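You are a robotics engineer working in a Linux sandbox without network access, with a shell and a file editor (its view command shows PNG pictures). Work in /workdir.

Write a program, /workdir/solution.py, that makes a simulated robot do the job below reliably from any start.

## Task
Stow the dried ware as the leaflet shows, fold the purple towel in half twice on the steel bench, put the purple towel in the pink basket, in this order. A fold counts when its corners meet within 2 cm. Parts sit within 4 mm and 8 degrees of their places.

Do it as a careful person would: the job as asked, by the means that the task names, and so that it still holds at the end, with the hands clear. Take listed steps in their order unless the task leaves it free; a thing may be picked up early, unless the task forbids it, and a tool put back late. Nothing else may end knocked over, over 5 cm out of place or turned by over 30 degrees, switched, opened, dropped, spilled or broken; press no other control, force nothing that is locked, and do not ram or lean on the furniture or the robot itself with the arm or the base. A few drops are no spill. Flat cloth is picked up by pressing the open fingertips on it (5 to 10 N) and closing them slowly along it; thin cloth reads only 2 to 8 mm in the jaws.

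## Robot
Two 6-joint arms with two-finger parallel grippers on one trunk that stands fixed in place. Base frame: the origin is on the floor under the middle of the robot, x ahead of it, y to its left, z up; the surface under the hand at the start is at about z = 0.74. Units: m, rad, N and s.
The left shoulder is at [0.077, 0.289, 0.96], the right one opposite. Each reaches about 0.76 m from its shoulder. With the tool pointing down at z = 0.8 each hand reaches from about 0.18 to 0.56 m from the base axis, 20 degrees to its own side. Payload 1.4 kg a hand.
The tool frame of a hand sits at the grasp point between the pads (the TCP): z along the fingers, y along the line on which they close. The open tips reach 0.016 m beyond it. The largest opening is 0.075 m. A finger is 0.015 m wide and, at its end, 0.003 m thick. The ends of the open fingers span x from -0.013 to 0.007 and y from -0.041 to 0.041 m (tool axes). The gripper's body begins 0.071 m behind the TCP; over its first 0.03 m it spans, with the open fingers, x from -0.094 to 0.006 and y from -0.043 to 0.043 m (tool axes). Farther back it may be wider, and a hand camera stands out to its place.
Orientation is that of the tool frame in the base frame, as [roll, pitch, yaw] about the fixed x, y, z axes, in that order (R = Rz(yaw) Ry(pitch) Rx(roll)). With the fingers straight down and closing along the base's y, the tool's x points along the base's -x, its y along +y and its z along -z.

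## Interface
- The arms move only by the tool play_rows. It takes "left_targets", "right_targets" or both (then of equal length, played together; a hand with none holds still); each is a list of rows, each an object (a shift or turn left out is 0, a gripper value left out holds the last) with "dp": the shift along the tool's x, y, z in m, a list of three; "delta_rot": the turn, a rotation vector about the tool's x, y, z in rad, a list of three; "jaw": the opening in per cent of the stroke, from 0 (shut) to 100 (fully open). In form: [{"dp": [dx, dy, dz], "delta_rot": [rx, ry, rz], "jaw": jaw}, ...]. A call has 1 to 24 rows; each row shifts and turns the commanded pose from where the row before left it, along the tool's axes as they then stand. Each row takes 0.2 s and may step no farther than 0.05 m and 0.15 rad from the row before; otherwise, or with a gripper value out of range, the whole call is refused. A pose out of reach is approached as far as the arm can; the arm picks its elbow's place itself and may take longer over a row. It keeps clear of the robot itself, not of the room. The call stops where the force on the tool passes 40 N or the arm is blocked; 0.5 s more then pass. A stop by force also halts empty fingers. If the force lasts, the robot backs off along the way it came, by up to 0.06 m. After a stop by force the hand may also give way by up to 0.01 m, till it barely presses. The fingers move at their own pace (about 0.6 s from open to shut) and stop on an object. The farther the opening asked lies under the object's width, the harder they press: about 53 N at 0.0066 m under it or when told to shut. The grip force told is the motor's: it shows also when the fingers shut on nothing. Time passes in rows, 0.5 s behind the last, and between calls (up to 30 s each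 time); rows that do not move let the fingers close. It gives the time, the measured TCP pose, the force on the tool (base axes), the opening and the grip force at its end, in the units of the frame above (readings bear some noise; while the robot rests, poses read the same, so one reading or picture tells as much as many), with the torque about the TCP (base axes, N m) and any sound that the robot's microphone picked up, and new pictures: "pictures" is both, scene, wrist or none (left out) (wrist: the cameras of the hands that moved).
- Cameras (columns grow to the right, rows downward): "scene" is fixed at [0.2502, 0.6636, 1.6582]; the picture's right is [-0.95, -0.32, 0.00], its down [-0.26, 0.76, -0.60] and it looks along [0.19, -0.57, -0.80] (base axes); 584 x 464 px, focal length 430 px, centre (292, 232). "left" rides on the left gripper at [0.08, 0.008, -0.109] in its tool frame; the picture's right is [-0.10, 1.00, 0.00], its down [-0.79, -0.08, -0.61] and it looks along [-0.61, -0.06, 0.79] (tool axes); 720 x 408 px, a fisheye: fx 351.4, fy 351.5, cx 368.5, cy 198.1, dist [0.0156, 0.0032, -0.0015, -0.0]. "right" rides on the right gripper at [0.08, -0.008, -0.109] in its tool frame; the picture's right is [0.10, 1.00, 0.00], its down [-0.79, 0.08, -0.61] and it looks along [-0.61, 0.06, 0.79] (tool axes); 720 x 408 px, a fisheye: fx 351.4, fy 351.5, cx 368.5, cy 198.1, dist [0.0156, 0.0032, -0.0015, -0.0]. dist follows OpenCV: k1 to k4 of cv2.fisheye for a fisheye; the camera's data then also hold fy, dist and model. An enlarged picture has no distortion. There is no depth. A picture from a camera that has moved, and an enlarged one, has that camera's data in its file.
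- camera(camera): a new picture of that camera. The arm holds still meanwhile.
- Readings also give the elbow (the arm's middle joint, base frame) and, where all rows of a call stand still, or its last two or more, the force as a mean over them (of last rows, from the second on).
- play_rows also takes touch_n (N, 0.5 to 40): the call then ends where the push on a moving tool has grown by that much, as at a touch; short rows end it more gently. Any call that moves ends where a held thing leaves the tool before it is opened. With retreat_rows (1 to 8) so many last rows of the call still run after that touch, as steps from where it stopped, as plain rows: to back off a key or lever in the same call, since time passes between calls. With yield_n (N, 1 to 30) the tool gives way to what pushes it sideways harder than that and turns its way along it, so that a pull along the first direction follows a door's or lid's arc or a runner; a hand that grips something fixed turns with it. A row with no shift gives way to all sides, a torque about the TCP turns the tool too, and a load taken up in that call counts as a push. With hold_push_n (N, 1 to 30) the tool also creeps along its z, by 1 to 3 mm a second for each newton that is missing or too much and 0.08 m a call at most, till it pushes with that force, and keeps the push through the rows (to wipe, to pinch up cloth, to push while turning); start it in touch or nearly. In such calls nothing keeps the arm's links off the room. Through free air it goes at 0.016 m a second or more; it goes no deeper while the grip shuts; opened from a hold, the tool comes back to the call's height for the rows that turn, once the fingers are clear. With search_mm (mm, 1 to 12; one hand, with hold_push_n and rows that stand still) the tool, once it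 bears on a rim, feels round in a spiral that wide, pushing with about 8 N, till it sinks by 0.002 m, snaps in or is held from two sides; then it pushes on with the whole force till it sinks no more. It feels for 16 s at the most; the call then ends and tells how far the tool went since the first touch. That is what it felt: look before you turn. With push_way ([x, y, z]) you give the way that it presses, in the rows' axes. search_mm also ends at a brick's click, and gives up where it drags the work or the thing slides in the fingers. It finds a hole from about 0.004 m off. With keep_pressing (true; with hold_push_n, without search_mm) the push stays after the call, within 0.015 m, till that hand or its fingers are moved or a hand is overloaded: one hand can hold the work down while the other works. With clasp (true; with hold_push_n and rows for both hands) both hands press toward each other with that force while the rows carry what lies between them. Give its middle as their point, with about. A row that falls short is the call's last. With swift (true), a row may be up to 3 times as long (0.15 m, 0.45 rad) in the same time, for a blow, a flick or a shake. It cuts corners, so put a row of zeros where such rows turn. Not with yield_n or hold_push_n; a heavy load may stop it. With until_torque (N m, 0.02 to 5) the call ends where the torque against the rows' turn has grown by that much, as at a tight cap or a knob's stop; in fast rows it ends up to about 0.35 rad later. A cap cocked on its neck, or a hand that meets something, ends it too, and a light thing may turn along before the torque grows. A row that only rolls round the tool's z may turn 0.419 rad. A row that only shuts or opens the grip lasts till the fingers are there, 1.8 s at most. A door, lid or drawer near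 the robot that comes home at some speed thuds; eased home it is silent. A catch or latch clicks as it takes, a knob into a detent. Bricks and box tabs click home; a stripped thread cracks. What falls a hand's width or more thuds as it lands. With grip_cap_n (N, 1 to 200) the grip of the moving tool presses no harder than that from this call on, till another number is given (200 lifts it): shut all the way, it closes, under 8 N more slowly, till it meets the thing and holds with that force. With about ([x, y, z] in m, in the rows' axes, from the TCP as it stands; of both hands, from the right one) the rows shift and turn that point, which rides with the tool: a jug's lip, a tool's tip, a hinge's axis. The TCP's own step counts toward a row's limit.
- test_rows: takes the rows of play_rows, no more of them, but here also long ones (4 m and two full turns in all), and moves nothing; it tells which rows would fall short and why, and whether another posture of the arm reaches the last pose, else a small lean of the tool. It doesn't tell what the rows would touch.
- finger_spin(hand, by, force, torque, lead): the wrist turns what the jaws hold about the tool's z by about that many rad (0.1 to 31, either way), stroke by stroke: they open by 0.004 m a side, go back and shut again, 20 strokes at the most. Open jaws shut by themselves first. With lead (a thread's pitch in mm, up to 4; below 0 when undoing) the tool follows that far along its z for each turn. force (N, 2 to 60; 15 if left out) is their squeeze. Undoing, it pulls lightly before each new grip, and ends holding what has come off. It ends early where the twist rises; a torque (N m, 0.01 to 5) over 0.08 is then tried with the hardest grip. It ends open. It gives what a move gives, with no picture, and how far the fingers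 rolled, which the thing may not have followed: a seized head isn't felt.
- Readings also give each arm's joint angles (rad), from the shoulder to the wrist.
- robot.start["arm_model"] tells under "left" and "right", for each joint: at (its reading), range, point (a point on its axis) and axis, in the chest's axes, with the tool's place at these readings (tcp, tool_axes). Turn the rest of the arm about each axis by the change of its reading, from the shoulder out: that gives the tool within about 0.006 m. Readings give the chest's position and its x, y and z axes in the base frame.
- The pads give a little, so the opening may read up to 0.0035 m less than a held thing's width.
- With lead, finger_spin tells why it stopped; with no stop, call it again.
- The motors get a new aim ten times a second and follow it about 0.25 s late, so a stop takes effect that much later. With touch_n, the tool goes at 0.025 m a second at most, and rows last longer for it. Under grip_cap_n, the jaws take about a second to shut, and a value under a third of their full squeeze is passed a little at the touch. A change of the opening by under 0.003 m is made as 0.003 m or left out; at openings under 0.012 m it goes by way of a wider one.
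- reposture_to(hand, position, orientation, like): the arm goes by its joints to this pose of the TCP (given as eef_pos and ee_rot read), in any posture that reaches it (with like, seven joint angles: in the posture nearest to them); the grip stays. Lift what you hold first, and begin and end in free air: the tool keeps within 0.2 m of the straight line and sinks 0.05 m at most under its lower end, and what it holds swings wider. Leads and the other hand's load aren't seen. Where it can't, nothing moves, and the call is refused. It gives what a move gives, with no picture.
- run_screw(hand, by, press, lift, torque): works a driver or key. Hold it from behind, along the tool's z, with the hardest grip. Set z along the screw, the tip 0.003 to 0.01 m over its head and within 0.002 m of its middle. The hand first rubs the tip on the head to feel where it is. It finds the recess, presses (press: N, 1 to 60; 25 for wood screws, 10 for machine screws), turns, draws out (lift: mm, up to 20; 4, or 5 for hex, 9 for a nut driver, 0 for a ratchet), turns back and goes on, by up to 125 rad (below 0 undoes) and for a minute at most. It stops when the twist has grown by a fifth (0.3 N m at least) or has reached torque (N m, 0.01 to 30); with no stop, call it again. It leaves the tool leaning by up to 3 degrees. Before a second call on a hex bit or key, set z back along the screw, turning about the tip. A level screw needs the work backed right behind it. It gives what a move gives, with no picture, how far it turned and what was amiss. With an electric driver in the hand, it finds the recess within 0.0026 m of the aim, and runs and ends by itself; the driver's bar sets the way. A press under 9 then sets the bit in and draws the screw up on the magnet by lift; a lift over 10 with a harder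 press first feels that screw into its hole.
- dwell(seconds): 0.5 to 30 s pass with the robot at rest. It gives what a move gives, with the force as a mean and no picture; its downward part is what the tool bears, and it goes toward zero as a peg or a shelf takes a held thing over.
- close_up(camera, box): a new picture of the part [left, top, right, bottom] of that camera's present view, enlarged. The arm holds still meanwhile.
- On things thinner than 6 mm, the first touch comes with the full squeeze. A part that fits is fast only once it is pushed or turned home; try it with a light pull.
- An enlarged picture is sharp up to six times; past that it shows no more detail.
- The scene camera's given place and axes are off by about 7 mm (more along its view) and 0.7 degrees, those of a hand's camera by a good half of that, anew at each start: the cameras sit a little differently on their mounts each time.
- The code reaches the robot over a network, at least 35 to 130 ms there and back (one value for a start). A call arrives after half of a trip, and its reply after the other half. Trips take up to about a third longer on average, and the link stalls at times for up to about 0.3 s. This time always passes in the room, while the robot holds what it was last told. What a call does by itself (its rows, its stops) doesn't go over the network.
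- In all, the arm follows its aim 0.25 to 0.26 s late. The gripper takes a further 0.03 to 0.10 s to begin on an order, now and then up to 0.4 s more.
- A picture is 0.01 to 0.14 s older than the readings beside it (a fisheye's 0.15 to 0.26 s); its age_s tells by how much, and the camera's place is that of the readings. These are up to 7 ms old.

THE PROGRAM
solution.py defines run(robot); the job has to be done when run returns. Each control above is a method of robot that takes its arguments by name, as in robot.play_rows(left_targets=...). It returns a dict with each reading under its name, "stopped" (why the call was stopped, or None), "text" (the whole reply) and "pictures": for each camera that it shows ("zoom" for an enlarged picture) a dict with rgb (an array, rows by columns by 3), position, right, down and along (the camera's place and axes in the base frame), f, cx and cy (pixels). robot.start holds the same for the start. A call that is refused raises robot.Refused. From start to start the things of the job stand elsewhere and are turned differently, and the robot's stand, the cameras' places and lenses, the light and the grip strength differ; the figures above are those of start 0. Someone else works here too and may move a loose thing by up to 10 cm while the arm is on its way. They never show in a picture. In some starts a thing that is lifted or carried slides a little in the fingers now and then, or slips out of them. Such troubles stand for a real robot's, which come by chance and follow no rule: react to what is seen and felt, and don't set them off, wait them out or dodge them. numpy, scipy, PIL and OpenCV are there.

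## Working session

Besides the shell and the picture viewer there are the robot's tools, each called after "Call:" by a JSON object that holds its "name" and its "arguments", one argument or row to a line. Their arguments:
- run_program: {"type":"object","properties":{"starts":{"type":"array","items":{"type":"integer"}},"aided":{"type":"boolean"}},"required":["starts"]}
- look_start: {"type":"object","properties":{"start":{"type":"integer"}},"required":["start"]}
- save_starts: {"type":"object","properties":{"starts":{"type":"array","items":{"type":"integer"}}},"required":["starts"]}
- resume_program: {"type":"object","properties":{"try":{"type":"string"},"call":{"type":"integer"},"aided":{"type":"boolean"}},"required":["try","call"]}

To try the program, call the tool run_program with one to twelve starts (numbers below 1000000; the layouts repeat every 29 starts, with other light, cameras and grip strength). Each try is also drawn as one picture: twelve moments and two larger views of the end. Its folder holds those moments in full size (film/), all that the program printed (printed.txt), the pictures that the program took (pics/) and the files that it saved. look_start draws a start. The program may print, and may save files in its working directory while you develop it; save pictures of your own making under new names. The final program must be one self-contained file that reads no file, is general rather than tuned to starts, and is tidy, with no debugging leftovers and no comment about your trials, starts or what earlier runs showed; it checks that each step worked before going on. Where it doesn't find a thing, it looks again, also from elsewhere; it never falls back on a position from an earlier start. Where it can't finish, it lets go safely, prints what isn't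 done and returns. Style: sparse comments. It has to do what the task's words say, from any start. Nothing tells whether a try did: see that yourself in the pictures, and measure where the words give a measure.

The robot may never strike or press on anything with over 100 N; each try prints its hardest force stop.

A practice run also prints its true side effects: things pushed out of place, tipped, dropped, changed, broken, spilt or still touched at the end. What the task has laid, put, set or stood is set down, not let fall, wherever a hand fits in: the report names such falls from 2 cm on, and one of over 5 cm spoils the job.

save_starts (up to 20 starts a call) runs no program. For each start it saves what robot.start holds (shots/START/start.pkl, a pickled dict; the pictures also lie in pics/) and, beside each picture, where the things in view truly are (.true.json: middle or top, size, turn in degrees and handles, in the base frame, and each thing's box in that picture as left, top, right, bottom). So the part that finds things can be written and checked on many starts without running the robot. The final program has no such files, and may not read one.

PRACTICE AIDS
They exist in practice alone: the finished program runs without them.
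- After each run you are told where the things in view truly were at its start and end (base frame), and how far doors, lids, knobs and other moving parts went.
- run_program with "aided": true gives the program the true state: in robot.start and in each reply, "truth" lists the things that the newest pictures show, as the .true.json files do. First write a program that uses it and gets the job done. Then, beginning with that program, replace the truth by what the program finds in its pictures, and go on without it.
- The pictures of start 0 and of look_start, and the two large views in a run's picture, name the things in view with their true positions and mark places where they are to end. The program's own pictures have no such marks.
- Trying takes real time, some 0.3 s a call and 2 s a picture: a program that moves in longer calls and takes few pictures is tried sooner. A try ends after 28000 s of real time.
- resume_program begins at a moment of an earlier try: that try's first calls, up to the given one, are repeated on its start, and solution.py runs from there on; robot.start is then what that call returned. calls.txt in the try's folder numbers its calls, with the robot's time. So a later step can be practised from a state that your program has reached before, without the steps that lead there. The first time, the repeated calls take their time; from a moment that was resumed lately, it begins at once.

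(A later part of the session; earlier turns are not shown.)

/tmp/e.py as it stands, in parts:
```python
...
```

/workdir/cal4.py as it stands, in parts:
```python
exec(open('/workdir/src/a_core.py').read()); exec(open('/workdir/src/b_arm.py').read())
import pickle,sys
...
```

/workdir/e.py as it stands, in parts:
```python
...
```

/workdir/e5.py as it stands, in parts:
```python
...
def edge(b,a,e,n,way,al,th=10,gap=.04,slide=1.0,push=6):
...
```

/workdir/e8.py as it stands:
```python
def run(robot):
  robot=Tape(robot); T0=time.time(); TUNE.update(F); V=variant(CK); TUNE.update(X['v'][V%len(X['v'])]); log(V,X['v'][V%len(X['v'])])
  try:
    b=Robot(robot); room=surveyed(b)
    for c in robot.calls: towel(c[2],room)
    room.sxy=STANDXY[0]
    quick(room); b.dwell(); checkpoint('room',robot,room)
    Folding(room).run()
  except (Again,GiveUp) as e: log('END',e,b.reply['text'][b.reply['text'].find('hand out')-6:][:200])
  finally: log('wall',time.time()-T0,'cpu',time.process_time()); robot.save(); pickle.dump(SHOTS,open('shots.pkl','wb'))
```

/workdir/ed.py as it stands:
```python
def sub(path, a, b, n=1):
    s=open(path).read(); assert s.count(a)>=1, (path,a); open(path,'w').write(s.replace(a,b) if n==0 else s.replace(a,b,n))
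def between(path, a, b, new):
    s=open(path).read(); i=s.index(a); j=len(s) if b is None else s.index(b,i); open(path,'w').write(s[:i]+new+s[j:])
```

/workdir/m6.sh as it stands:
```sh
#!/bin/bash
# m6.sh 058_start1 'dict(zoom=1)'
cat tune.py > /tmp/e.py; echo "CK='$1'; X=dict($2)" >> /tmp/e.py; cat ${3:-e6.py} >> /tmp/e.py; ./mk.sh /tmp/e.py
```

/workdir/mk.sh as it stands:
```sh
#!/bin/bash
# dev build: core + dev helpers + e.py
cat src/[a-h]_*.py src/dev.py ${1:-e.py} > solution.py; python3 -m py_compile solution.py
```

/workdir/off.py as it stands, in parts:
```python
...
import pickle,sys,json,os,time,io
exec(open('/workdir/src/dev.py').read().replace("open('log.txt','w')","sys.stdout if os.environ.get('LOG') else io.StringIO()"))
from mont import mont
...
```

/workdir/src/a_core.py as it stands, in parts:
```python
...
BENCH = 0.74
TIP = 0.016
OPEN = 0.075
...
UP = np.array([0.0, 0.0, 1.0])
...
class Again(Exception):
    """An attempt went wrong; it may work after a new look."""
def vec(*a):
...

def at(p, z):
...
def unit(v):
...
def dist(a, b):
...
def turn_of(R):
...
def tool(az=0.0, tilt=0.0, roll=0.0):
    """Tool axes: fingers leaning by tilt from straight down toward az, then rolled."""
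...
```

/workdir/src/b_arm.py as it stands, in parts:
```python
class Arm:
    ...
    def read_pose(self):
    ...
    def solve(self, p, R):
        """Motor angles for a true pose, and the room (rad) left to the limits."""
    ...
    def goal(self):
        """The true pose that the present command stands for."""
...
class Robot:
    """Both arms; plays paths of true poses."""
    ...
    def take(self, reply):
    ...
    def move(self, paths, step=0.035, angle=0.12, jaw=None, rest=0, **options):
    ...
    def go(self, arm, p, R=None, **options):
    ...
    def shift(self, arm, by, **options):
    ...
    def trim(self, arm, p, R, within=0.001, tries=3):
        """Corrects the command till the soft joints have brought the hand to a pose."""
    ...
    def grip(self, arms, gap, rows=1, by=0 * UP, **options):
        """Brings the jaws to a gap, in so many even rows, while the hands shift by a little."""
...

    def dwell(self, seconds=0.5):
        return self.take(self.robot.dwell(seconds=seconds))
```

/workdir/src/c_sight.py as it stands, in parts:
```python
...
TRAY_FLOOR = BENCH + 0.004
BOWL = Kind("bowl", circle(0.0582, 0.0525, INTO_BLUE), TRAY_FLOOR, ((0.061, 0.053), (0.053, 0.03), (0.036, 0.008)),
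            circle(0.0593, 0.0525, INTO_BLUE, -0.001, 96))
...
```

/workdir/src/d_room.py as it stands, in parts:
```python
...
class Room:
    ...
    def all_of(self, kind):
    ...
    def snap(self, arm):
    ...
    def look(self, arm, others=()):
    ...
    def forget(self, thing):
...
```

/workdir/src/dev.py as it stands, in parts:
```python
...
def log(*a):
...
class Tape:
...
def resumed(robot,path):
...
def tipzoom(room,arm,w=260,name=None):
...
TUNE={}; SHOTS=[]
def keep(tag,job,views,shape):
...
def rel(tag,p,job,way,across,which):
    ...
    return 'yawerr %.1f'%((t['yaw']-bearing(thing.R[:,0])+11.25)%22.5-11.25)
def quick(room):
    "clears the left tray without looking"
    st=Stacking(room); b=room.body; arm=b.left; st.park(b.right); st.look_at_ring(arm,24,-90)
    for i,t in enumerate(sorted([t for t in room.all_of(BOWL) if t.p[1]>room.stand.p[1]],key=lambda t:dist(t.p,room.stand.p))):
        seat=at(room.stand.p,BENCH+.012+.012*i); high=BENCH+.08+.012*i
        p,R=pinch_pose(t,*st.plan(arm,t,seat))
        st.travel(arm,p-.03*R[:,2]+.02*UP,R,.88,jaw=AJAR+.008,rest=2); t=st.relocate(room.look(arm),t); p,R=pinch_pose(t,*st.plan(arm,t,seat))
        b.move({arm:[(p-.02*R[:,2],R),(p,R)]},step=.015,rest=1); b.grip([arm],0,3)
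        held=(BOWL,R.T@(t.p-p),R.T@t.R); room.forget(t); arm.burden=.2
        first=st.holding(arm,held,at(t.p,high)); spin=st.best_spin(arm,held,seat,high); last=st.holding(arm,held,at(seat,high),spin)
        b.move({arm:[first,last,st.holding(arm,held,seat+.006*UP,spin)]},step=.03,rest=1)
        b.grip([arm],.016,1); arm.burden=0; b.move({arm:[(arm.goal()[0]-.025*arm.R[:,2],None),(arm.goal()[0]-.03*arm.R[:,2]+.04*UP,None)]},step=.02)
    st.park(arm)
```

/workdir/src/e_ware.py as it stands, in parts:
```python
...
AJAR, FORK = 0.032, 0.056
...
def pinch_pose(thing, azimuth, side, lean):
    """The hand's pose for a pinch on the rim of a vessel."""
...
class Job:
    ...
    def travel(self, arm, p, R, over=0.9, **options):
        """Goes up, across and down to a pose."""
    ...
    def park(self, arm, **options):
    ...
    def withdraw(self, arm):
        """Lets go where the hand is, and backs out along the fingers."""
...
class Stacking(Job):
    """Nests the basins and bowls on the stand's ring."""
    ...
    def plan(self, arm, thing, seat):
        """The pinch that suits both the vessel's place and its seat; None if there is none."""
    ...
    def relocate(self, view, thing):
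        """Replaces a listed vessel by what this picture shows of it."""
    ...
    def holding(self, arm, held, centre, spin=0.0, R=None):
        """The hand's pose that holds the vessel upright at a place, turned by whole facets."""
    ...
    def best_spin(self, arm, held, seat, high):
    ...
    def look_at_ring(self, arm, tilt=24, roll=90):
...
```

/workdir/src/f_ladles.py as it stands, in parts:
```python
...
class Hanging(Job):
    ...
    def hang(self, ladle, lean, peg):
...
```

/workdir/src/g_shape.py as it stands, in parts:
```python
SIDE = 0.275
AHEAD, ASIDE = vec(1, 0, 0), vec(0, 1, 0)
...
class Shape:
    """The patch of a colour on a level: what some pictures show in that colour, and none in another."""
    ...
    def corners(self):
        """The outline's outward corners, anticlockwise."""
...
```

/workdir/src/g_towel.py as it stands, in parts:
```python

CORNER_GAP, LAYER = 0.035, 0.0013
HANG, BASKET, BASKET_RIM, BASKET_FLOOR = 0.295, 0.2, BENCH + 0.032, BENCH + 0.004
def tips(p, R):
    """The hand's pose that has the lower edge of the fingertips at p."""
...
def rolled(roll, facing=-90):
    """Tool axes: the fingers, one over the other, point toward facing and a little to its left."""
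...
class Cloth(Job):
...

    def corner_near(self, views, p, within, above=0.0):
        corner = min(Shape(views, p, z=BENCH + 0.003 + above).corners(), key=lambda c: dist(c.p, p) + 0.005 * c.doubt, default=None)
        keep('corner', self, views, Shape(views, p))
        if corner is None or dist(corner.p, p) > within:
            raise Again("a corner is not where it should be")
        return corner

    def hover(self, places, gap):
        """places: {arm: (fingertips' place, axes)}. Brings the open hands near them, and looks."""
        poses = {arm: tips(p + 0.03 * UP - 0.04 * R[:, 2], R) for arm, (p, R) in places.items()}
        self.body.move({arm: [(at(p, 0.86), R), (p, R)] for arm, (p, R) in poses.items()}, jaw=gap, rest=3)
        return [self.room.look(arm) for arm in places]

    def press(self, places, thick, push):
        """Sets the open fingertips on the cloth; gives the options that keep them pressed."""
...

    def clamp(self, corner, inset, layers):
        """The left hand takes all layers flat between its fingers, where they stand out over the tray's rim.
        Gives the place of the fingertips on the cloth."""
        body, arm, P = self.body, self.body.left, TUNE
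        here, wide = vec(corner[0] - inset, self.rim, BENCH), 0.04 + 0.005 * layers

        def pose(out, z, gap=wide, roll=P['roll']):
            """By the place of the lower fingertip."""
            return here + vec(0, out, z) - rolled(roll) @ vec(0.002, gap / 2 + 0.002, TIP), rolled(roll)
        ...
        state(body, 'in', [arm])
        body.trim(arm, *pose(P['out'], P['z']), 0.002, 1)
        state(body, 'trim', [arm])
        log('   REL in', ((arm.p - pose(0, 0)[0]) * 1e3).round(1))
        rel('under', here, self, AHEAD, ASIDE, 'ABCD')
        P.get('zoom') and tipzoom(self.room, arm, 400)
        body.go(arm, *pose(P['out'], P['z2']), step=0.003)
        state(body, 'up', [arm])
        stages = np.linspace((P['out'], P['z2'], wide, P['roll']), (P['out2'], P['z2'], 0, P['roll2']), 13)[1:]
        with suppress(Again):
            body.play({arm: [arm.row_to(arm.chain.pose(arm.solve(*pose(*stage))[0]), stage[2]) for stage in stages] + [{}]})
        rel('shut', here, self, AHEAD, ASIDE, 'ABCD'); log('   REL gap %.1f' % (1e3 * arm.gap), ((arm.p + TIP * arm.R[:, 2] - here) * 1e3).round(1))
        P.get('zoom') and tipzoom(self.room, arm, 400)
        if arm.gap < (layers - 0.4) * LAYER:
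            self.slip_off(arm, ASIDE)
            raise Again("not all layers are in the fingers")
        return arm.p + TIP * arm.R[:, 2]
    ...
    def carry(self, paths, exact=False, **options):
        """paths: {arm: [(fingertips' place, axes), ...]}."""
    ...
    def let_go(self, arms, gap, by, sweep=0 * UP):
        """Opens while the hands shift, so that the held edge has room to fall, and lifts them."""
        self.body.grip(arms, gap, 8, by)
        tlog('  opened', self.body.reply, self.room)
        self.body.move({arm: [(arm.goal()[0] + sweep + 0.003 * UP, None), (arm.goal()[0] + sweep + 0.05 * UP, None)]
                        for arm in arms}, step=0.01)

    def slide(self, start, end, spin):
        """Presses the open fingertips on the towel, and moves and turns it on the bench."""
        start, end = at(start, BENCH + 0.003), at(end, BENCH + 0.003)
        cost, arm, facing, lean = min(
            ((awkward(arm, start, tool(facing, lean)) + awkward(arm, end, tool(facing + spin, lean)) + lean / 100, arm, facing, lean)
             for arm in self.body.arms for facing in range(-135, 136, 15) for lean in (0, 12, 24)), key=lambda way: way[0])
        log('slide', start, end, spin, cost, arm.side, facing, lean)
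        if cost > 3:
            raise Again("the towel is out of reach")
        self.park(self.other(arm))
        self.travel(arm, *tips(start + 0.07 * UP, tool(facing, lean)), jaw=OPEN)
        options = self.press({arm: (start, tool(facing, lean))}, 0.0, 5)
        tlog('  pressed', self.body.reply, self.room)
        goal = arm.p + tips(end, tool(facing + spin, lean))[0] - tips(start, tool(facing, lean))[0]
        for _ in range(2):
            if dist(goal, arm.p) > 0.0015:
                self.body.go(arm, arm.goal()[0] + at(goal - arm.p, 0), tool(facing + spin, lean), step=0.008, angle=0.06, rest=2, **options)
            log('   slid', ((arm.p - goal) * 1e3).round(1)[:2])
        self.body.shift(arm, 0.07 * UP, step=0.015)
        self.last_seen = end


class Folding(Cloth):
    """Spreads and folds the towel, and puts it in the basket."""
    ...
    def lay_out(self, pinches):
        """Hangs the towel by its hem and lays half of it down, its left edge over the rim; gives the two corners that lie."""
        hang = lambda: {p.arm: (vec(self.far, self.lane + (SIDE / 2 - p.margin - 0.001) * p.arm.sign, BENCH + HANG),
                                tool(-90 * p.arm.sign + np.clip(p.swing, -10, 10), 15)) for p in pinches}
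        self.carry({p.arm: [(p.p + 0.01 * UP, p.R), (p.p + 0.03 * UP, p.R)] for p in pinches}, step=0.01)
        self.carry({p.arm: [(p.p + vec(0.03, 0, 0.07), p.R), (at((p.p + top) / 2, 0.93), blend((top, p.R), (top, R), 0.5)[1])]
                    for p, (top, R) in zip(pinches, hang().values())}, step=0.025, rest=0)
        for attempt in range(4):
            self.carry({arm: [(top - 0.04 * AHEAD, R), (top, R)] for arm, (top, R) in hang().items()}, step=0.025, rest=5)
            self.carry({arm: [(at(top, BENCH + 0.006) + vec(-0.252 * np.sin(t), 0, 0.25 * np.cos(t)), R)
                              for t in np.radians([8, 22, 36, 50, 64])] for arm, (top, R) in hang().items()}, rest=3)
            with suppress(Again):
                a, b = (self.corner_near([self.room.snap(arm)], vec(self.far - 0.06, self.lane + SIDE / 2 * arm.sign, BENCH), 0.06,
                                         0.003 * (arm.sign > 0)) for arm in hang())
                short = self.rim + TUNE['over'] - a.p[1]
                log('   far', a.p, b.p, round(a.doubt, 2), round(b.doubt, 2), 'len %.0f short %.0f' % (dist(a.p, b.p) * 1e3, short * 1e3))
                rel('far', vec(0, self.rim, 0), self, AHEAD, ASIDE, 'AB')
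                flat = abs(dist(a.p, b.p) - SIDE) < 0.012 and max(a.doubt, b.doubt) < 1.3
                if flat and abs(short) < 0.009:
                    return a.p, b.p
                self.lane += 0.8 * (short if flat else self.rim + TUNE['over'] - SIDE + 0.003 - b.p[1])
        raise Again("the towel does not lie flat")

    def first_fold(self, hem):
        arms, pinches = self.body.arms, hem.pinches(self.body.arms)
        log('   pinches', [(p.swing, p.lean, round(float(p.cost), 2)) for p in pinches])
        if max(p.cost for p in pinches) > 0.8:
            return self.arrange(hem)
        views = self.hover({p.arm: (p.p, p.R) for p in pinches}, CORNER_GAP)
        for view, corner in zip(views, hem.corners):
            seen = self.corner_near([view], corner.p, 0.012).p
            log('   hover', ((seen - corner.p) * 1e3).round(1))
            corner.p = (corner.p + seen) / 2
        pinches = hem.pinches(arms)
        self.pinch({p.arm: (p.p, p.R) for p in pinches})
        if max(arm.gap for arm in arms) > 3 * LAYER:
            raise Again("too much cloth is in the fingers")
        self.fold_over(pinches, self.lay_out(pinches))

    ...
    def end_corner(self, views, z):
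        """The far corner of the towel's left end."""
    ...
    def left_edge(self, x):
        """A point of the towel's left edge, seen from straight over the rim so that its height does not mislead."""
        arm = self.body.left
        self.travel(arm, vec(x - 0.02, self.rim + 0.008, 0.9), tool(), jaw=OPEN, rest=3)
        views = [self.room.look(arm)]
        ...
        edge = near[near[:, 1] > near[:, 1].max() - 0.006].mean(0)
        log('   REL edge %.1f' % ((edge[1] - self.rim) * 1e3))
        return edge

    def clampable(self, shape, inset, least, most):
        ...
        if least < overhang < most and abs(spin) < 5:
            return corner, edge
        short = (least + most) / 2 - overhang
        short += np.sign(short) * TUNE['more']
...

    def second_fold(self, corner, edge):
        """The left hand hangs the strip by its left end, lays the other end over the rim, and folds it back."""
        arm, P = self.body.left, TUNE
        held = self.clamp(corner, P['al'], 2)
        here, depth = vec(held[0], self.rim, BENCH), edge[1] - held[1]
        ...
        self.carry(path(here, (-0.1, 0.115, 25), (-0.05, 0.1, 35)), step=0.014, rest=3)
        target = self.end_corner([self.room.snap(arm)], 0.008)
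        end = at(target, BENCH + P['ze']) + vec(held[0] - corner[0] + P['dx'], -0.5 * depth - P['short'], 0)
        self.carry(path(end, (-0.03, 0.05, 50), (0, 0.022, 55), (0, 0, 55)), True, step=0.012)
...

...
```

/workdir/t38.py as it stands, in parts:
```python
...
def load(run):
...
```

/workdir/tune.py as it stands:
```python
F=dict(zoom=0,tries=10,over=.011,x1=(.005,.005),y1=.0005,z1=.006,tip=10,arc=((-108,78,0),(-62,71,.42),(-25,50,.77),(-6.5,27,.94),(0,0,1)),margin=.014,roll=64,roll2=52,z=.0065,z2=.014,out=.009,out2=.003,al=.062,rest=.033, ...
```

```bash
cd /workdir; python3 - <<'E'
import pickle
start,calls=pickle.load(open('runs/069_start127/tape.pkl','rb'))
for i in (69,102,143): print(i,{k:v for k,v in calls[i][1].items() if 'targets' not in k}, calls[i][2]['text'][:420].replace('\n',' | '))
E
python3 t44.py 058_start1 0 450 | fold -w 3000 | head -c 5000
```

```text
69 {'hold_push_n': 6, 'push_way': [0.20791169081745048, 0.0, 0.97814760073336]} time_s: 149.1 | left_eef_pos: [0.2812, -0.0843, 0.7635] | left_ee_rot: [3.072, 0.248, 0.939] | left_force: [1.2, -0.9, 6.9] | left_mean force: [-0.06, 0.28, 7.96] | left_ft_torque: [0.07, -0.01, 0.0] | left_finger_gap: 0.0028 | left_grip_force: 52.1 | left_joint angles: [1.065, 0.798, 0.0, 1.585, 0.59, 1.377, -1.114] | left_elbow: [0.1609, 0.117, 1.1441] | right_eef_pos: [0.319, -0.275, 0.7566] | right_ee_rot: [3.093, 0.194, -1.087] | right
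102 {'hold_push_n': 5, 'push_way': [0.0, 0.0, 0.9999999999989999]} time_s: 210.4 | left_eef_pos: [0.374, -0.0368, 0.7627] | left_ee_rot: [3.105, 0.007, 0.824] | left_force: [-1.3, 1.1, 6.3] | left_mean force: [-1.61, 1.92, 6.59] | left_ft_torque: [-0.04, -0.05, -0.03] | left_finger_gap: 0.0748 | left_grip_force: 0.1 | left_joint angles: [0.915, 0.932, 0.0, 1.349, 0.824, 1.571, -1.401] | left_elbow: [0.201, 0.1161, 1.1171] | right_eef_pos: [0.262, -0.3347, 0.971] | right_ee_rot: [-3.095, -0.049, 3.115] | ri
143 {'hold_push_n': 5, 'push_way': [0.0, 0.0, 0.9999999999989999]} time_s: 288.1 | left_eef_pos: [0.3967, 0.0547, 0.7745] | left_ee_rot: [3.1, -0.005, 0.735] | left_force: [-0.9, -2.4, 9.7] | left_mean force: [-0.93, -3.72, 15.59] | left_ft_torque: [0.3, 0.29, 0.09] | left_finger_gap: 0.0748 | left_grip_force: 0.1 | left_joint angles: [0.735, 0.716, 0.0, 1.707, 0.677, 1.573, -1.672] | left_elbow: [0.203, 0.17, 1.1589] | right_eef_pos: [0.2623, -0.3336, 0.9727] | right_ee_rot: [-3.093, -0.047, 3.115] | righ
0[0 1 -1][0 0 0] 3[-1 1 0][0 0 0] 6[ 1 1 -1][ 0 0 0] 9[-1 1 -1][0 0 0] 12[1 0 0][0 0 0] 16[-2 1 2][ 0 0 0] 18[0 0 -3][ 0 0 0] 19[-2 -1 -3][ 0 0 0] 21[ 2 -1 -1][0 0 0] 104[ 0 0 1][ 1 0 0] 106[0 1 1][ 0 0 0] 108[0 0 0][ 0 0 -1] 109[1 1 0][ 0 0 0] 110[0 0 -2][0 0 0] 111[0 0 -2][0 0 0] 112[-1 0 -2][0 0 0] 113[0 0 -1][ 0 0 0] 114[0 0 -3][ 0 0 0] 116[-4 -1 -3][ 0 1 -1] 118[-5 0 -4][ 1 1 -1] 119[-6 0 -2][ 0 1 -1] 120[-6 0 -3][ 0 1 0] 122[-5 0 -3][ 1 1 0] 123[-5 0 -4][ 1 1 0] 124[-4 1 -5][ 1 1 0] 125[-1 -1 -3][ 0 1 0] 126[ 0 -1 -3][ 0 0 0] 127[-1 -1 -2][ 0 0 0] 129[-1 0 -1][0 0 0] 131[0 -2 -2][0 0 0] 133[-1 -2 0][0 0 0] 135[-1 -2 -1][-1 0 0] 136[-1 -2 1][-1 0 0] 137[-1 -2 -1][0 0 0] 138[0 -2 -1][0 0 0] 139[ 1 -3 -4][0 0 0] 141[-3 0 -3][0 1 0] 142[-3 -2 -2][0 1 0] 144[-5 0 -7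][1 1 0] 145[-5 1 -1][1 1 0] 146[-6 1 -3][1 1 0] 147[-6 1 -4][ 0 1 0] 149[-6 0 -1][ 0 1 0] 150[-5 -1 -4][ 0 1 0] 151[-5 0 -2][ 0 1 0] 152[-3 -1 -2][ 0 0 0] 153[0 -2 -3][0 0 0] 154[-1 -2 -4][0 0 0] 156[1 0 0][0 0 -1] 158[ 1 -1 1][0 0 0] 160[ 0 -1 0][0 0 0] 161[ 2 -1 -1][0 0 0] 162[ 2 -1 -1][0 0 0] 163[ 1 -1 -1][0 0 0] 164[ 1 -2 -2][0 0 0] 165[-3 -2 -5][0 1 0] 167[-4 1 -2][0 1 0] 169[-5 0 -3][ 0 1 0] 170[-6 0 -1][ 0 1 0] 171[-7 0 -5][ 1 2 0] 172[-5 1 -7][ 0 1 0] 174[-5 0 -3][ 0 1 0] 175[-5 1 -3][ 0 1 0] 176[-2 -2 -2][ 0 1 0] 177[ 0 -1 -3][0 0 0] 178[ 0 -2 -3][0 0 0] 180[1 1 0][ 0 0 0] 182[1 0 1][ 0 0 0] 184[1 1 0][ 0 0 -1] 185[1 1 1][ 0 0 -1] 186[ 1 1 0][ 0 0 0] 187[ 2 0 -1][ 0 0 0] 188[ 3 0 -4][ 0 -1 0] 190[-2 2 -4][ 1 0 -1] 191[-2 -1 -2][ 0 1 -1] 193[-5 0 -7][ 1 1 0] 194[-5 0 -4][ 1 1 0] 195[-5 1 -3][ 1 1 0] 197[-5 1 -2][ 1 1 0] 198[-4 1 -5][ 1 1 0] 199[-3 1 -6][ 1 0 0] 200[-1 1 -4][ 1 1 0] 201[ 1 0 -3][ 0 0 0] 202[-1 -1 -4][ 0 0 0] 204[ 1 -2 1][0 0 0] 206[ 0 -2 1][0 0 0] 208[ 1 -2 0][0 0 0] 209[ 0 -1 -1][0 0 0] 210[ 0 0 -2][0 0 0] 211[ 0 -1 -2][0 0 0] 212[ 0 0 -1][0 0 0] 213[ 0 -1 -2][0 0 0] 214[ 1 -1 -2][0 0 0] 216[-3 0 -3][0 1 0] 217[-3 1 -4][0 1 0] 219[-5 0 -8][ 1 2 0] 220[-6 1 -7][ 1 2 0] 221[-5 0 -4][ 0 1 0] 222[-6 0 -7][ 0 2 0] 224[-5 0 -4][ 0 2 0] 225[-4 -1 -3][ 0 1 0] 226[-4 -1 -2][ 0 1 0] 227[-2 0 -4][ 0 0 0] 228[ 1 -1 0][0 0 0] 229[ 0 -2 -3][ 0 0 0] 231[2 0 1][ 0 0 -1] 447[ 0 0 -2][ 0 0 0]
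```

```bash
cd /workdir; cat > /tmp/x.py <<'E'
def run(robot):
    robot=Tape(robot); room=resumed(robot,'/workdir/runs/069_start127/room.ck'); b=room.body; arm=b.left
    def show(tag): 
        p,R=arm.read_pose(); log('%.1f'%b.reply['time_s'],tag,((p-arm.aim[0])*1e3).round(1),np.degrees(turn_of(R@arm.aim[1].T)).round(1),arm.gap)
    def sync(p,R):
        b.take(robot.reposture_to(hand=arm.side,position=p.tolist(),orientation=Rotation.from_matrix(R).as_euler('xyz').tolist(),like=b.reply[arm.side+'_joint angles'])); arm.aim=p,R
    b.dwell(); show('start'); p0=arm.read_pose()[0]
    for d in (.03,-.03): b.shift(arm,d*UP); show('shift')
    sync(*arm.aim); show('sync'); log(b.reply['text'][-400:])
    for d in (.03,-.03): b.shift(arm,d*UP); show('shift')
    sync(arm.aim[0]+.01*UP,arm.aim[1]); show('sync+10')
    for d in (.03,-.03): b.shift(arm,d*UP); show('shift')
    job=Folding(room); pl={arm:(vec(.33,.27,TRAY_FLOOR),tool())}
    job.travel(arm,*tips(vec(.33,.27,.81),tool()),jaw=OPEN); show('over')
    for i in range(2):
        job.press(pl,0,5); b.shift(arm,.05*UP); show('lifted')
        for d in (.03,-.03): b.shift(arm,d*UP); show('shift')
    sync(*arm.aim); show('sync')
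    for d in (.03,-.03): b.shift(arm,d*UP); show('shift')
E
./mk.sh /tmp/x.py
```

```text
(no output)
```

Call:
{"name": "resume_program", "arguments": {
  "try": "069_start127",
  "call": 136,
  "aided": true
}}

```text
start 127: the program crashed; ended at 280 s after 9 calls; force stops 0; side effects: none; picture: runs/076_start127/film.png
truly, at the start (base frame, m): ware stand middle [0.645, -0.131, 0.881], turned -90.0 degrees; large nesting basin middle [0.472, -0.582, 0.773], turned -90.0 degrees; small nesting basin middle [0.315, -0.445, 0.77], turned -90.0 degrees; blue-rimmed rice bowl middle [0.4, 0.26, 0.771], turned -90.0 degrees; blue-rimmed rice bowl middle [0.289, 0.361, 0.771], turned -90.0 degrees; blue-rimmed rice bowl middle [0.289, 0.159, 0.771], turned -90.0 degrees; blue-rimmed rice bowl middle [0.511, 0.361, 0.771], turned -90.0 degrees; blue-rimmed rice bowl middle [0.511, 0.159, 0.771], turned -90.0 degrees; blue-rimmed rice bowl middle [0.29, -0.618, 0.771], turned -90.0 degrees; short ladle middle [0.629, -0.52, 0.753], turned -90.0 degrees; short ladle middle [0.685, -0.56, 0.753], turned 90.0 degrees; short ladle middle [0.741, -0.52, 0.753], turned -90.0 degrees; purple towel middle [0.362, -0.138, 0.755], its own corners [[0.415, -0.178, 0.741], [0.387, -0.082, 0.741], [0.278, -0.046, 0.742], [0.32, -0.294, 0.745]], 45% lying open; steel bench top [0.62, -0.33, 0.74], turned -90.0 degrees; ware basket top [0.674, 0.225, 0.744], turned -89.0 degrees; blue draining tray middle [0.4, 0.26, 0.745], turned -90.0 degrees
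truly, at the end (base frame, m): ware stand middle [0.645, -0.13, 0.881], turned -90.0 degrees; large nesting basin middle [0.472, -0.582, 0.773], turned -90.0 degrees; small nesting basin middle [0.315, -0.445, 0.77], turned -90.0 degrees; blue-rimmed rice bowl middle [0.638, -0.004, 0.784], turned -114.0 degrees; blue-rimmed rice bowl middle [0.638, -0.004, 0.812], turned 156.0 degrees; blue-rimmed rice bowl middle [0.638, -0.004, 0.803], turned 44.0 degrees; blue-rimmed rice bowl middle [0.638, -0.004, 0.793], turned -159.0 degrees; blue-rimmed rice bowl middle [0.638, -0.004, 0.775], turned -23.0 degrees; blue-rimmed rice bowl middle [0.29, -0.618, 0.771], turned -90.0 degrees; short ladle middle [0.629, -0.52, 0.753], turned -90.0 degrees; short ladle middle [0.685, -0.56, 0.753], turned 90.0 degrees; short ladle middle [0.741, -0.52, 0.753], turned -90.0 degrees; purple towel middle [0.396, 0.067, 0.752], its own corners [[0.463, 0.133, 0.747], [0.459, 0.132, 0.751], [0.471, 0.119, 0.767], [0.456, 0.133, 0.745]], 26% lying open; steel bench top [0.62, -0.33, 0.74], turned -90.0 degrees; ware basket top [0.674, 0.225, 0.744], turned -89.0 degrees; blue draining tray middle [0.401, 0.251, 0.745], turned -90.0 degrees
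Traceback (most recent call last):
  File "solution.py", line 2527, in run
    job=Folding(room); pl={arm:(vec(.33,.27,TRAY_FLOOR),tool())}
  File "solution.py", line 1968, in __init__
    self.far, self.lane = min(room.stand.p[0] - 0.125, TUNE.get('far', 0.48)), self.rim + TUNE['over'] + 0.008 - SIDE / 2
                                                                                          ~~~~^^^^^^^^
KeyError: 'over'
```

```bash
cd /workdir; cat $(ls -d runs/* | tail -1)/log.txt
```

```text
272.9 start [0. 0. 0.] [0. 0. 0.] 0.0
273.7 shift [-0.4 -0.  -0.9] [-0.  -0.1 -0.1] 0.0
274.6 shift [ 0.2  0.5 -1.3] [-0.   0.4  0. ] 0.0
275.4 sync [-1.2  0.5 -0.8] [-0.   0.2  0. ] 0.0
76]
right_eef_pos: [0.4436, -0.1573, 0.957]
right_ee_rot: [-3.079, 0.042, -2.388]
right_force: [2.0, 1.2, 1.4]
right_ft_torque: [-0.01, 0.03, -0.03]
right_finger_gap: 0.0
right_grip_force: 40.4
right_joint angles: [0.41, 0.677, 0.0, 1.004, 1.401, 1.616, -0.344]
right_elbow: [0.23, -0.226, 1.1661]
chest position: [-0.0, 0.0001, 0.9601]
chest axes: [[1.0, 0.0, 0.0], [0.0, 1.0, 0.0], [0.0, 0.0, 1.0]]
276.2 shift [ 0.6 -0.3  0.1] [-0.1 -0.2 -0.1] 0.0
277.0 shift [ 0.1 -0.6  0.2] [-0.1  0.2 -0.1] 0.0
277.9 sync+10 [ 0.7  0.1 -0.5] [-0.2 -0.2  0.1] 0.0
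278.7 shift [ 0.6 -0.7 -1.2] [-0.1  0.2 -0.1] 0.0
279.5 shift [ 0.7 -0.4 -0.4] [-0.1  0.4 -0. ] 0.0
```

```bash
cd /workdir; sed -i 's/^    robot=Tape(robot); room=/    TUNE.update(F); robot=Tape(robot); robot.last=robot.start; room=/' /tmp/x.py; cat tune.py /tmp/x.py > /tmp/x2.py; sed -i 's/; log(b.reply\[.text.\]\[-400:\])//' /tmp/x2.py; ./mk.sh /tmp/x2.py
```

```text
(no output)
```

Call:
{"name": "resume_program", "arguments": {
  "try": "069_start127",
  "call": 136
}}

```text
start 127: the program ran to its end; ended at 299 s after 26 calls; force stops 0; side effects: none; picture: runs/077_start127/film.png
truly, at the start (base frame, m): ware stand middle [0.645, -0.131, 0.881], turned -90.0 degrees; large nesting basin middle [0.472, -0.582, 0.773], turned -90.0 degrees; small nesting basin middle [0.315, -0.445, 0.77], turned -90.0 degrees; blue-rimmed rice bowl middle [0.4, 0.26, 0.771], turned -90.0 degrees; blue-rimmed rice bowl middle [0.289, 0.361, 0.771], turned -90.0 degrees; blue-rimmed rice bowl middle [0.289, 0.159, 0.771], turned -90.0 degrees; blue-rimmed rice bowl middle [0.511, 0.361, 0.771], turned -90.0 degrees; blue-rimmed rice bowl middle [0.511, 0.159, 0.771], turned -90.0 degrees; blue-rimmed rice bowl middle [0.29, -0.618, 0.771], turned -90.0 degrees; short ladle middle [0.629, -0.52, 0.753], turned -90.0 degrees; short ladle middle [0.685, -0.56, 0.753], turned 90.0 degrees; short ladle middle [0.741, -0.52, 0.753], turned -90.0 degrees; purple towel middle [0.362, -0.138, 0.755], its own corners [[0.415, -0.178, 0.741], [0.387, -0.082, 0.741], [0.278, -0.046, 0.742], [0.32, -0.294, 0.745]], 45% lying open; steel bench top [0.62, -0.33, 0.74], turned -90.0 degrees; ware basket top [0.674, 0.225, 0.744], turned -89.0 degrees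; blue draining tray middle [0.4, 0.26, 0.745], turned -90.0 degrees
truly, at the end (base frame, m): ware stand middle [0.645, -0.13, 0.881], turned -90.0 degrees; large nesting basin middle [0.472, -0.582, 0.773], turned -90.0 degrees; small nesting basin middle [0.315, -0.445, 0.77], turned -90.0 degrees; blue-rimmed rice bowl middle [0.638, -0.004, 0.784], turned -114.0 degrees; blue-rimmed rice bowl middle [0.638, -0.004, 0.812], turned 156.0 degrees; blue-rimmed rice bowl middle [0.638, -0.004, 0.803], turned 44.0 degrees; blue-rimmed rice bowl middle [0.638, -0.004, 0.793], turned -159.0 degrees; blue-rimmed rice bowl middle [0.638, -0.004, 0.775], turned -23.0 degrees; blue-rimmed rice bowl middle [0.29, -0.618, 0.771], turned -90.0 degrees; short ladle middle [0.629, -0.52, 0.753], turned -90.0 degrees; short ladle middle [0.685, -0.56, 0.753], turned 90.0 degrees; short ladle middle [0.741, -0.52, 0.753], turned -90.0 degrees; purple towel middle [0.396, 0.067, 0.752], its own corners [[0.463, 0.133, 0.747], [0.459, 0.132, 0.751], [0.471, 0.119, 0.767], [0.456, 0.133, 0.745]], 26% lying open; steel bench top [0.62, -0.33, 0.74], turned -90.0 degrees; ware basket top [0.674, 0.225, 0.744], turned -89.0 degrees; blue draining tray middle [0.401, 0.251, 0.745], turned -90.0 degrees
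```

```bash
cd /workdir; tail -n +10 $(ls -d runs/* | tail -1)/log.txt
```

```text
282.4 over [0.1 0.  1.8] [-0.3 -0.  -0.3] 0.075
287.6 lifted [-1.7  0.  -4.8] [ 0.   0.1 -0.1] 0.075
288.4 shift [-1.4 -0.3 -5.3] [ 0.   0.1 -0.1] 0.075
289.2 shift [ 1.  -0.1 -3.1] [-0.  -0.1 -0.1] 0.075
295.1 lifted [-0.6 -0.5 -4.2] [-0.  -0.  -0.1] 0.075
296.0 shift [-0.8 -0.9 -3.6] [-0.  -0.1 -0.1] 0.075
296.8 shift [ 0.7 -0.9 -0.5] [-0.  -0.3 -0.1] 0.075
297.6 sync [-0.2  0.2 -0.3] [-0.  -0.1 -0. ] 0.075
298.5 shift [-0.6 -0.3 -2. ] [ 0.   0.1 -0. ] 0.075
299.3 shift [ 0.  -0.4  1. ] [-0.  -0.3 -0. ] 0.075
```

```bash
cd /workdir
python3 - <<'E'
from ed import *
f='src/g_towel.py'
sub('src/b_arm.py',"    def dwell(self","""    def anchor(self, arms):
        \"\"\"Pressing shifts the robot's own command by an unknown amount; in free air, this sets it anew.\"\"\"
        for arm in arms:
            with suppress(self.robot.Refused):
                self.take(self.robot.reposture_to(
                    hand=arm.side, position=arm.aim[0].tolist(), like=self.reply[arm.side + "_joint angles"],
                    orientation=Rotation.from_matrix(arm.aim[1]).as_euler("xyz").tolist()))

    def dwell(self""")
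between(f,"    def clamp(self","        stages = np.linspace",'''    def clamp(self, corner, inset, layers, skew=0.0):
        """The left hand takes all layers flat between its fingers, where they stand out over the tray's rim.
        Gives the place of the fingertips on the cloth."""
        body, arm, P = self.body, self.body.left, TUNE
        here, wide = vec(corner[0] - inset, self.rim, BENCH), 0.04 + 0.005 * layers

        def pose(out, z, gap=wide, roll=P['roll']):
            """By the place of the lower fingertip."""
            R = rolled(roll, skew - 90)
            return here + vec(0, out, z) - R @ vec(0.002, gap / 2 + 0.002, TIP), R

        self.park(body.right)
        self.travel(arm, *pose(0.055, 0.03), 0.88, jaw=wide, rest=3)
        view = self.room.look(arm)
        rel('before', here, self, AHEAD, ASIDE, 'ABCD')
        P.get('zoom') and tipzoom(self.room, arm, 400)
        body.go(arm, *pose(0.035, P['z'] + 0.001), step=0.01, rest=1)
        body.trim(arm, *pose(0.035, P['z']), 0.001, 1)
        body.shift(arm, (P['out'] - 0.035) * ASIDE, step=0.005, rest=1)
        body.trim(arm, *pose(P['out'], P['z']), 0.002, 1)
        log('   REL in', ((arm.p - pose(0, 0)[0]) * 1e3).round(1))
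        rel('under', here, self, AHEAD, ASIDE, 'ABCD')
        P.get('zoom') and tipzoom(self.room, arm, 400)
        body.go(arm, *pose(P['out'], P['z2']), step=0.003)
''')
sub(f,"""        self.body.shift(arm, 0.07 * UP, step=0.015)
""","""        self.body.shift(arm, 0.07 * UP, step=0.015)
        self.body.anchor([arm])
""")
sub(f,"""(p.p + 0.03 * UP, p.R)] for p in pinches}, step=0.01)
""","""(p.p + 0.03 * UP, p.R)] for p in pinches}, step=0.01)
        self.body.anchor(self.body.arms)
""")
sub(f,"""for arm in arms}, step=0.01)
        self.last_seen = (ends""","""for arm in arms}, step=0.01)
        self.body.anchor(arms)
        self.last_seen = (ends""")
sub(f,"""                        for arm in arms}, step=0.01)

    def slide(""","""                        for arm in arms}, step=0.01)
        self.body.anchor(arms)

    def slide(""")
between(f,"        for attempt in range(4):\n            self.carry({arm: [(top - 0.04","    def first_fold",'''        for attempt in range(6):
            self.carry({arm: [(top - 0.04 * AHEAD, R), (top, R)] for arm, (top, R) in hang().items()}, step=0.025, rest=5)
            self.carry({arm: [(at(top, BENCH + 0.006) + vec(-(0.252 + TUNE['back'] * (arm.sign > 0)) * np.sin(t), 0, 0.25 * np.cos(t)), R)
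                              for t in np.radians([8, 22, 36, 50, 64])] for arm, (top, R) in hang().items()}, rest=3)
            views, middle = [self.room.snap(arm) for arm in self.body.arms], vec(self.far - 0.06, self.lane, BENCH)
            with suppress(Again):
                right = self.corner_near(views[::-1], middle - WIDTH / 2 * ASIDE, 0.06)
                short = self.rim + TUNE['over'] - WIDTH - right.p[1]
                log('   far', right.p, round(right.doubt, 2), 'short %.0f' % (short * 1e3))
                rel('far', vec(0, self.rim, 0), self, AHEAD, ASIDE, 'AB')
                self.lane += (0.8 if attempt == 0 else 0.6) * short
                if abs(short) < 0.0035 + 0.0005 * attempt and right.doubt < 1.3:
                    left = self.sighted(views, right.p + WIDTH * ASIDE)
                    log('   REL seen', ((np.array([right.p, left]) - (0, self.rim, BENCH)) * 1e3).round().ravel(), 'len %.0f' % (1e3 * dist(left, right.p)))
                    if abs(dist(left, right.p) - WIDTH) < 0.009:
                        return at(left, BENCH), at(right.p, BENCH)
        raise Again("the towel does not lie flat")

''')
between(f,"    def corner_near","    def hover",'''    def corner_near(self, views, p, within, z=0.003):
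        """The corner at a place, from the first picture that shows it clearly."""
        found = []
        for view in views:
            with suppress(Again):
                shape = Shape([view], p, z=BENCH + z)
                keep('corner', self, [view], shape)
                found += sorted((c for c in shape.corners() if dist(c.p, p) < within), key=lambda c: dist(c.p, p) + 0.005 * c.doubt)[:1]
            if found and found[-1].doubt < 0.8:
                break
        if not found:
            raise Again("a corner is not where it should be")
        return min(found, key=lambda c: c.doubt)

    def sighted(self, views, p):
        """A raised corner, where the pictures' rays to it meet."""
        rays = [unit(self.corner_near([view], p, 0.04, 0.01).p - view.p) for view in views]
        across = [np.eye(3) - np.outer(ray, ray) for ray in rays]
        return np.linalg.solve(sum(across), sum(M @ view.p for M, view in zip(across, views)))

''')
sub(f,"CORNER_GAP, LAYER = 0.035, 0.0013","CORNER_GAP, LAYER, WIDTH = 0.035, 0.0013, 0.272")
sub(f,"self.rim + TUNE['over'] + 0.008 - SIDE / 2","self.rim + TUNE['over'] + TUNE['lane'] - SIDE / 2")
sub(f,"""            return corner, edge
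""","""            return corner, edge, -spin
""")
sub(f,"def second_fold(self, corner, edge):","def second_fold(self, corner, edge, skew):")
sub(f,"held = self.clamp(corner, P['al'], 2)","held = self.clamp(corner, P['al'], 2, skew)")
sub(f,"""        target = self.end_corner([self.room.snap(arm)], 0.008)
""","""        view = self.room.snap(arm)
        target = self.end_corner([view], 0.013)
        if target[1] > self.rim + 0.02:
            target = self.end_corner([view], 0.008)
""")
sub(f,"""        log('   REL edge %.1f' % ((edge[1] - self.rim) * 1e3))""","""        log('   REL edge %.1f' % ((edge[1] - self.rim) * 1e3))""")
E
cat > tune.py <<'E'
F=dict(zoom=0,tries=10,over=.013,lane=.006,back=.008,x1=(.011,.009),y1=.001,z1=.009,tip=10,arc=((-108,76,0),(-62,70,.3),(-25,49,.6),(-3,27,.8),(9,11,1),(17,0,1)),margin=.014,roll=64,roll2=52,z=.0062,z2=.015,out=.0095,out2=.003,al=.062,rest=.021,ze=.023,short=.003,dx=0,al3=.045,o2=(.008,.018),o3=(.010,.018),more=.007)
E
grep -h -A1 " far \[" runs/069_*/log.txt | grep -v '^--' | paste - - | sed -e 's/  */ /g' | cut -c1-170 | head -30
```

```text
 far [0.4144 0.1068 0.746 ] [ 0.3973 -0.1572 0.743 ] 0.33 0.28 len 265 short 11	 REL far A(398 -266 2) B(404 6 16)
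 far [0.4136 0.1233 0.746 ] [ 0.4061 -0.1457 0.743 ] 0.53 0.17 len 269 short -6	 REL far A(407 -254 2) B(408 18 9)
 far [0.4336 0.1606 0.746 ] [ 0.421 -0.1058 0.743 ] 0.3 0.31 len 267 short 6	 REL far A(419 -260 2) B(425 11 14)
 far [0.4329 0.159 0.746 ] [ 0.4129 -0.1058 0.743 ] 0.27 0.24 len 266 short 8	 REL far A(413 -261 2) B(424 10 13)
 far [0.4335 0.1534 0.746 ] [ 0.4233 -0.1091 0.743 ] 0.21 0.35 len 263 short 11	 REL far A(420 -263 2) B(424 8 15)
 far [0.4324 0.1576 0.746 ] [ 0.4233 -0.1079 0.743 ] 0.33 0.37 len 266 short 7	 REL far A(421 -261 2) B(424 11 13)
 far [0.4194 0.0607 0.746 ] [ 0.4001 -0.2026 0.743 ] 0.32 0.28 len 264 short 9	 REL far A(399 -260 2) B(412 11 15)
 far [0.4126 0.0711 0.746 ] [ 0.3996 -0.1961 0.743 ] 0.55 0.33 len 268 short -1	 REL far A(399 -254 2) B(411 18 9)
 far [0.4216 0.0518 0.746 ] [ 0.3974 -0.2114 0.743 ] 0.43 0.24 len 264 short 14	 REL far A(398 -266 2) B(414 4 16)
 far [0.4153 0.0758 0.746 ] [ 0.4098 -0.1962 0.743 ] 0.62 0.33 len 272 short -10	 REL far A(410 -252 2) B(415 21 5)
 far [0.4229 0.0644 0.746 ] [ 0.4106 -0.2053 0.743 ] 0.33 0.21 len 270 short 2	 REL far A(410 -261 2) B(416 14 12)
 far [0.4341 0.208 0.746 ] [ 0.42 -0.055 0.743] 0.35 0.37 len 263 short 8	 REL far A(418 -261 2) B(425 11 13)
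 far [0.4337 0.1027 0.746 ] [ 0.4179 -0.1612 0.743 ] 0.15 0.37 len 264 short 12	 REL far A(415 -264 2) B(425 7 14)
 far [0.4272 0.1236 0.746 ] [ 0.428 -0.1481 0.743 ] 0.62 0.31 len 272 short -9	 REL far A(426 -250 2) B(428 22 5)
 far [0.4283 0.0993 0.746 ] [ 0.4154 -0.1635 0.743 ] 0.41 0.19 len 263 short 18	 REL far A(411 -268 2) B(425 -1 14)
 far [0.4263 0.1238 0.746 ] [ 0.4189 -0.1467 0.743 ] 0.66 0.31 len 271 short -6	 REL far A(414 -251 2) B(425 20 5)
```

```bash
cd /workdir; sed -i 's/lane=.006/lane=.010/' tune.py; tail -n 3 runs/069_start123/log.txt runs/069_start129/log.txt | cut -c1-200; python3 - <<'E'
from ed import *
s=open('src/dev.py').read()
i=s.index("def quick(room):")
s=s[:i]+'''def quick(room):
    "clears the left tray without looking"
    st=Stacking(room); b=room.body; arm=b.left; st.park(b.right); st.look_at_ring(arm,24,-90)
    for i,t in enumerate(sorted([t for t in room.all_of(BOWL) if t.p[1]>room.stand.p[1]],key=lambda t:dist(t.p,room.stand.p))):
      seat=at(room.stand.p,BENCH+.012+.012*i); high=BENCH+.08+.012*i
      for k in range(3):
       try:
        for _ in range(3):
            p,R=pinch_pose(t,*st.plan(arm,t,seat))
            st.travel(arm,p-.03*R[:,2]+.03*UP,R,.88,jaw=AJAR+.008,rest=2); old=t.p; t=st.relocate(room.look(arm),t)
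            if dist(old,t.p)<.01: break
        p,R=pinch_pose(t,*st.plan(arm,t,seat))
        b.move({arm:[(p-.02*R[:,2],R),(p,R)]},step=.015,rest=1); b.grip([arm],0,3)
        held=(BOWL,R.T@(t.p-p),R.T@t.R); room.forget(t); arm.burden=.2
        first=st.holding(arm,held,at(t.p,high)); spin=st.best_spin(arm,held,seat,high); last=st.holding(arm,held,at(seat,high),spin)
        b.move({arm:[first,last,st.holding(arm,held,seat+.006*UP,spin)]},step=.03,rest=1)
        b.grip([arm],.016,1); arm.burden=0; b.move({arm:[(arm.goal()[0]-.025*arm.R[:,2],None),(arm.goal()[0]-.03*arm.R[:,2]+.04*UP,None)]},step=.02)
        break
       except Again as e:
        log('quick',e); st.withdraw(arm); b.anchor([arm])
        if t not in room.things: break
    st.park(arm)
'''
open('src/dev.py','w').write(s)
E
grep -n "def relocate" -A22 src/e_ware.py
```

```text
==> runs/069_start123/log.txt <==
   STOP play_rows stopped in row 5 (left hand): the held thing left the tool; the commanded pose is now the measured one
END stopped in row 5 (left hand): the held thing left the tool; the commanded pose is now the measured one red one
wall 104.67967438697815 cpu 14.260507161

==> runs/069_start129/log.txt <==
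   moved 0.5 tilt 0.1
END it sits badly in the hand , 1.0]]
wall 139.6861810684204 cpu 16.381590376
173:    def relocate(self, view, thing):
174-        """Replaces a listed vessel by what this picture shows of it."""
175-        self.room.forget(thing)
176-        self.last_seen = thing.p
177-        seen = self.room.locate(view, thing.kind, thing.p)
178-        if seen is None:
179-            raise Again("it is not where it was")
180-        self.room.things.append(seen)
181-        log('   moved %.1f tilt %.1f' % (1e3 * dist(seen.p, thing.p), seen.tilt))
182-        return seen
183-
184-    def pick(self, arm, thing, seat):
185-        body, room = self.body, self.room
186-        for _ in range(4):
187-            pinch = self.plan(arm, thing, seat)
188-            log('plan', thing.kind.name, arm.side, pinch, body.reply['time_s'])
189-            if pinch is None:
190-                raise Again("there is no pinch for it")
191-            p, R = pinch_pose(thing, *pinch)
192-            self.travel(arm, p - 0.035 * R[:, 2] + 0.025 * UP, R, 0.88, jaw=AJAR, rest=3)
193-            before, thing = thing, self.relocate(room.look(arm), thing)
194-            if dist(before.p, thing.p) < 0.012:
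195-                break
```

```bash
cd /workdir; ./m6.sh b78 "v=[dict()]" e8.py
```

```text
(no output)
```

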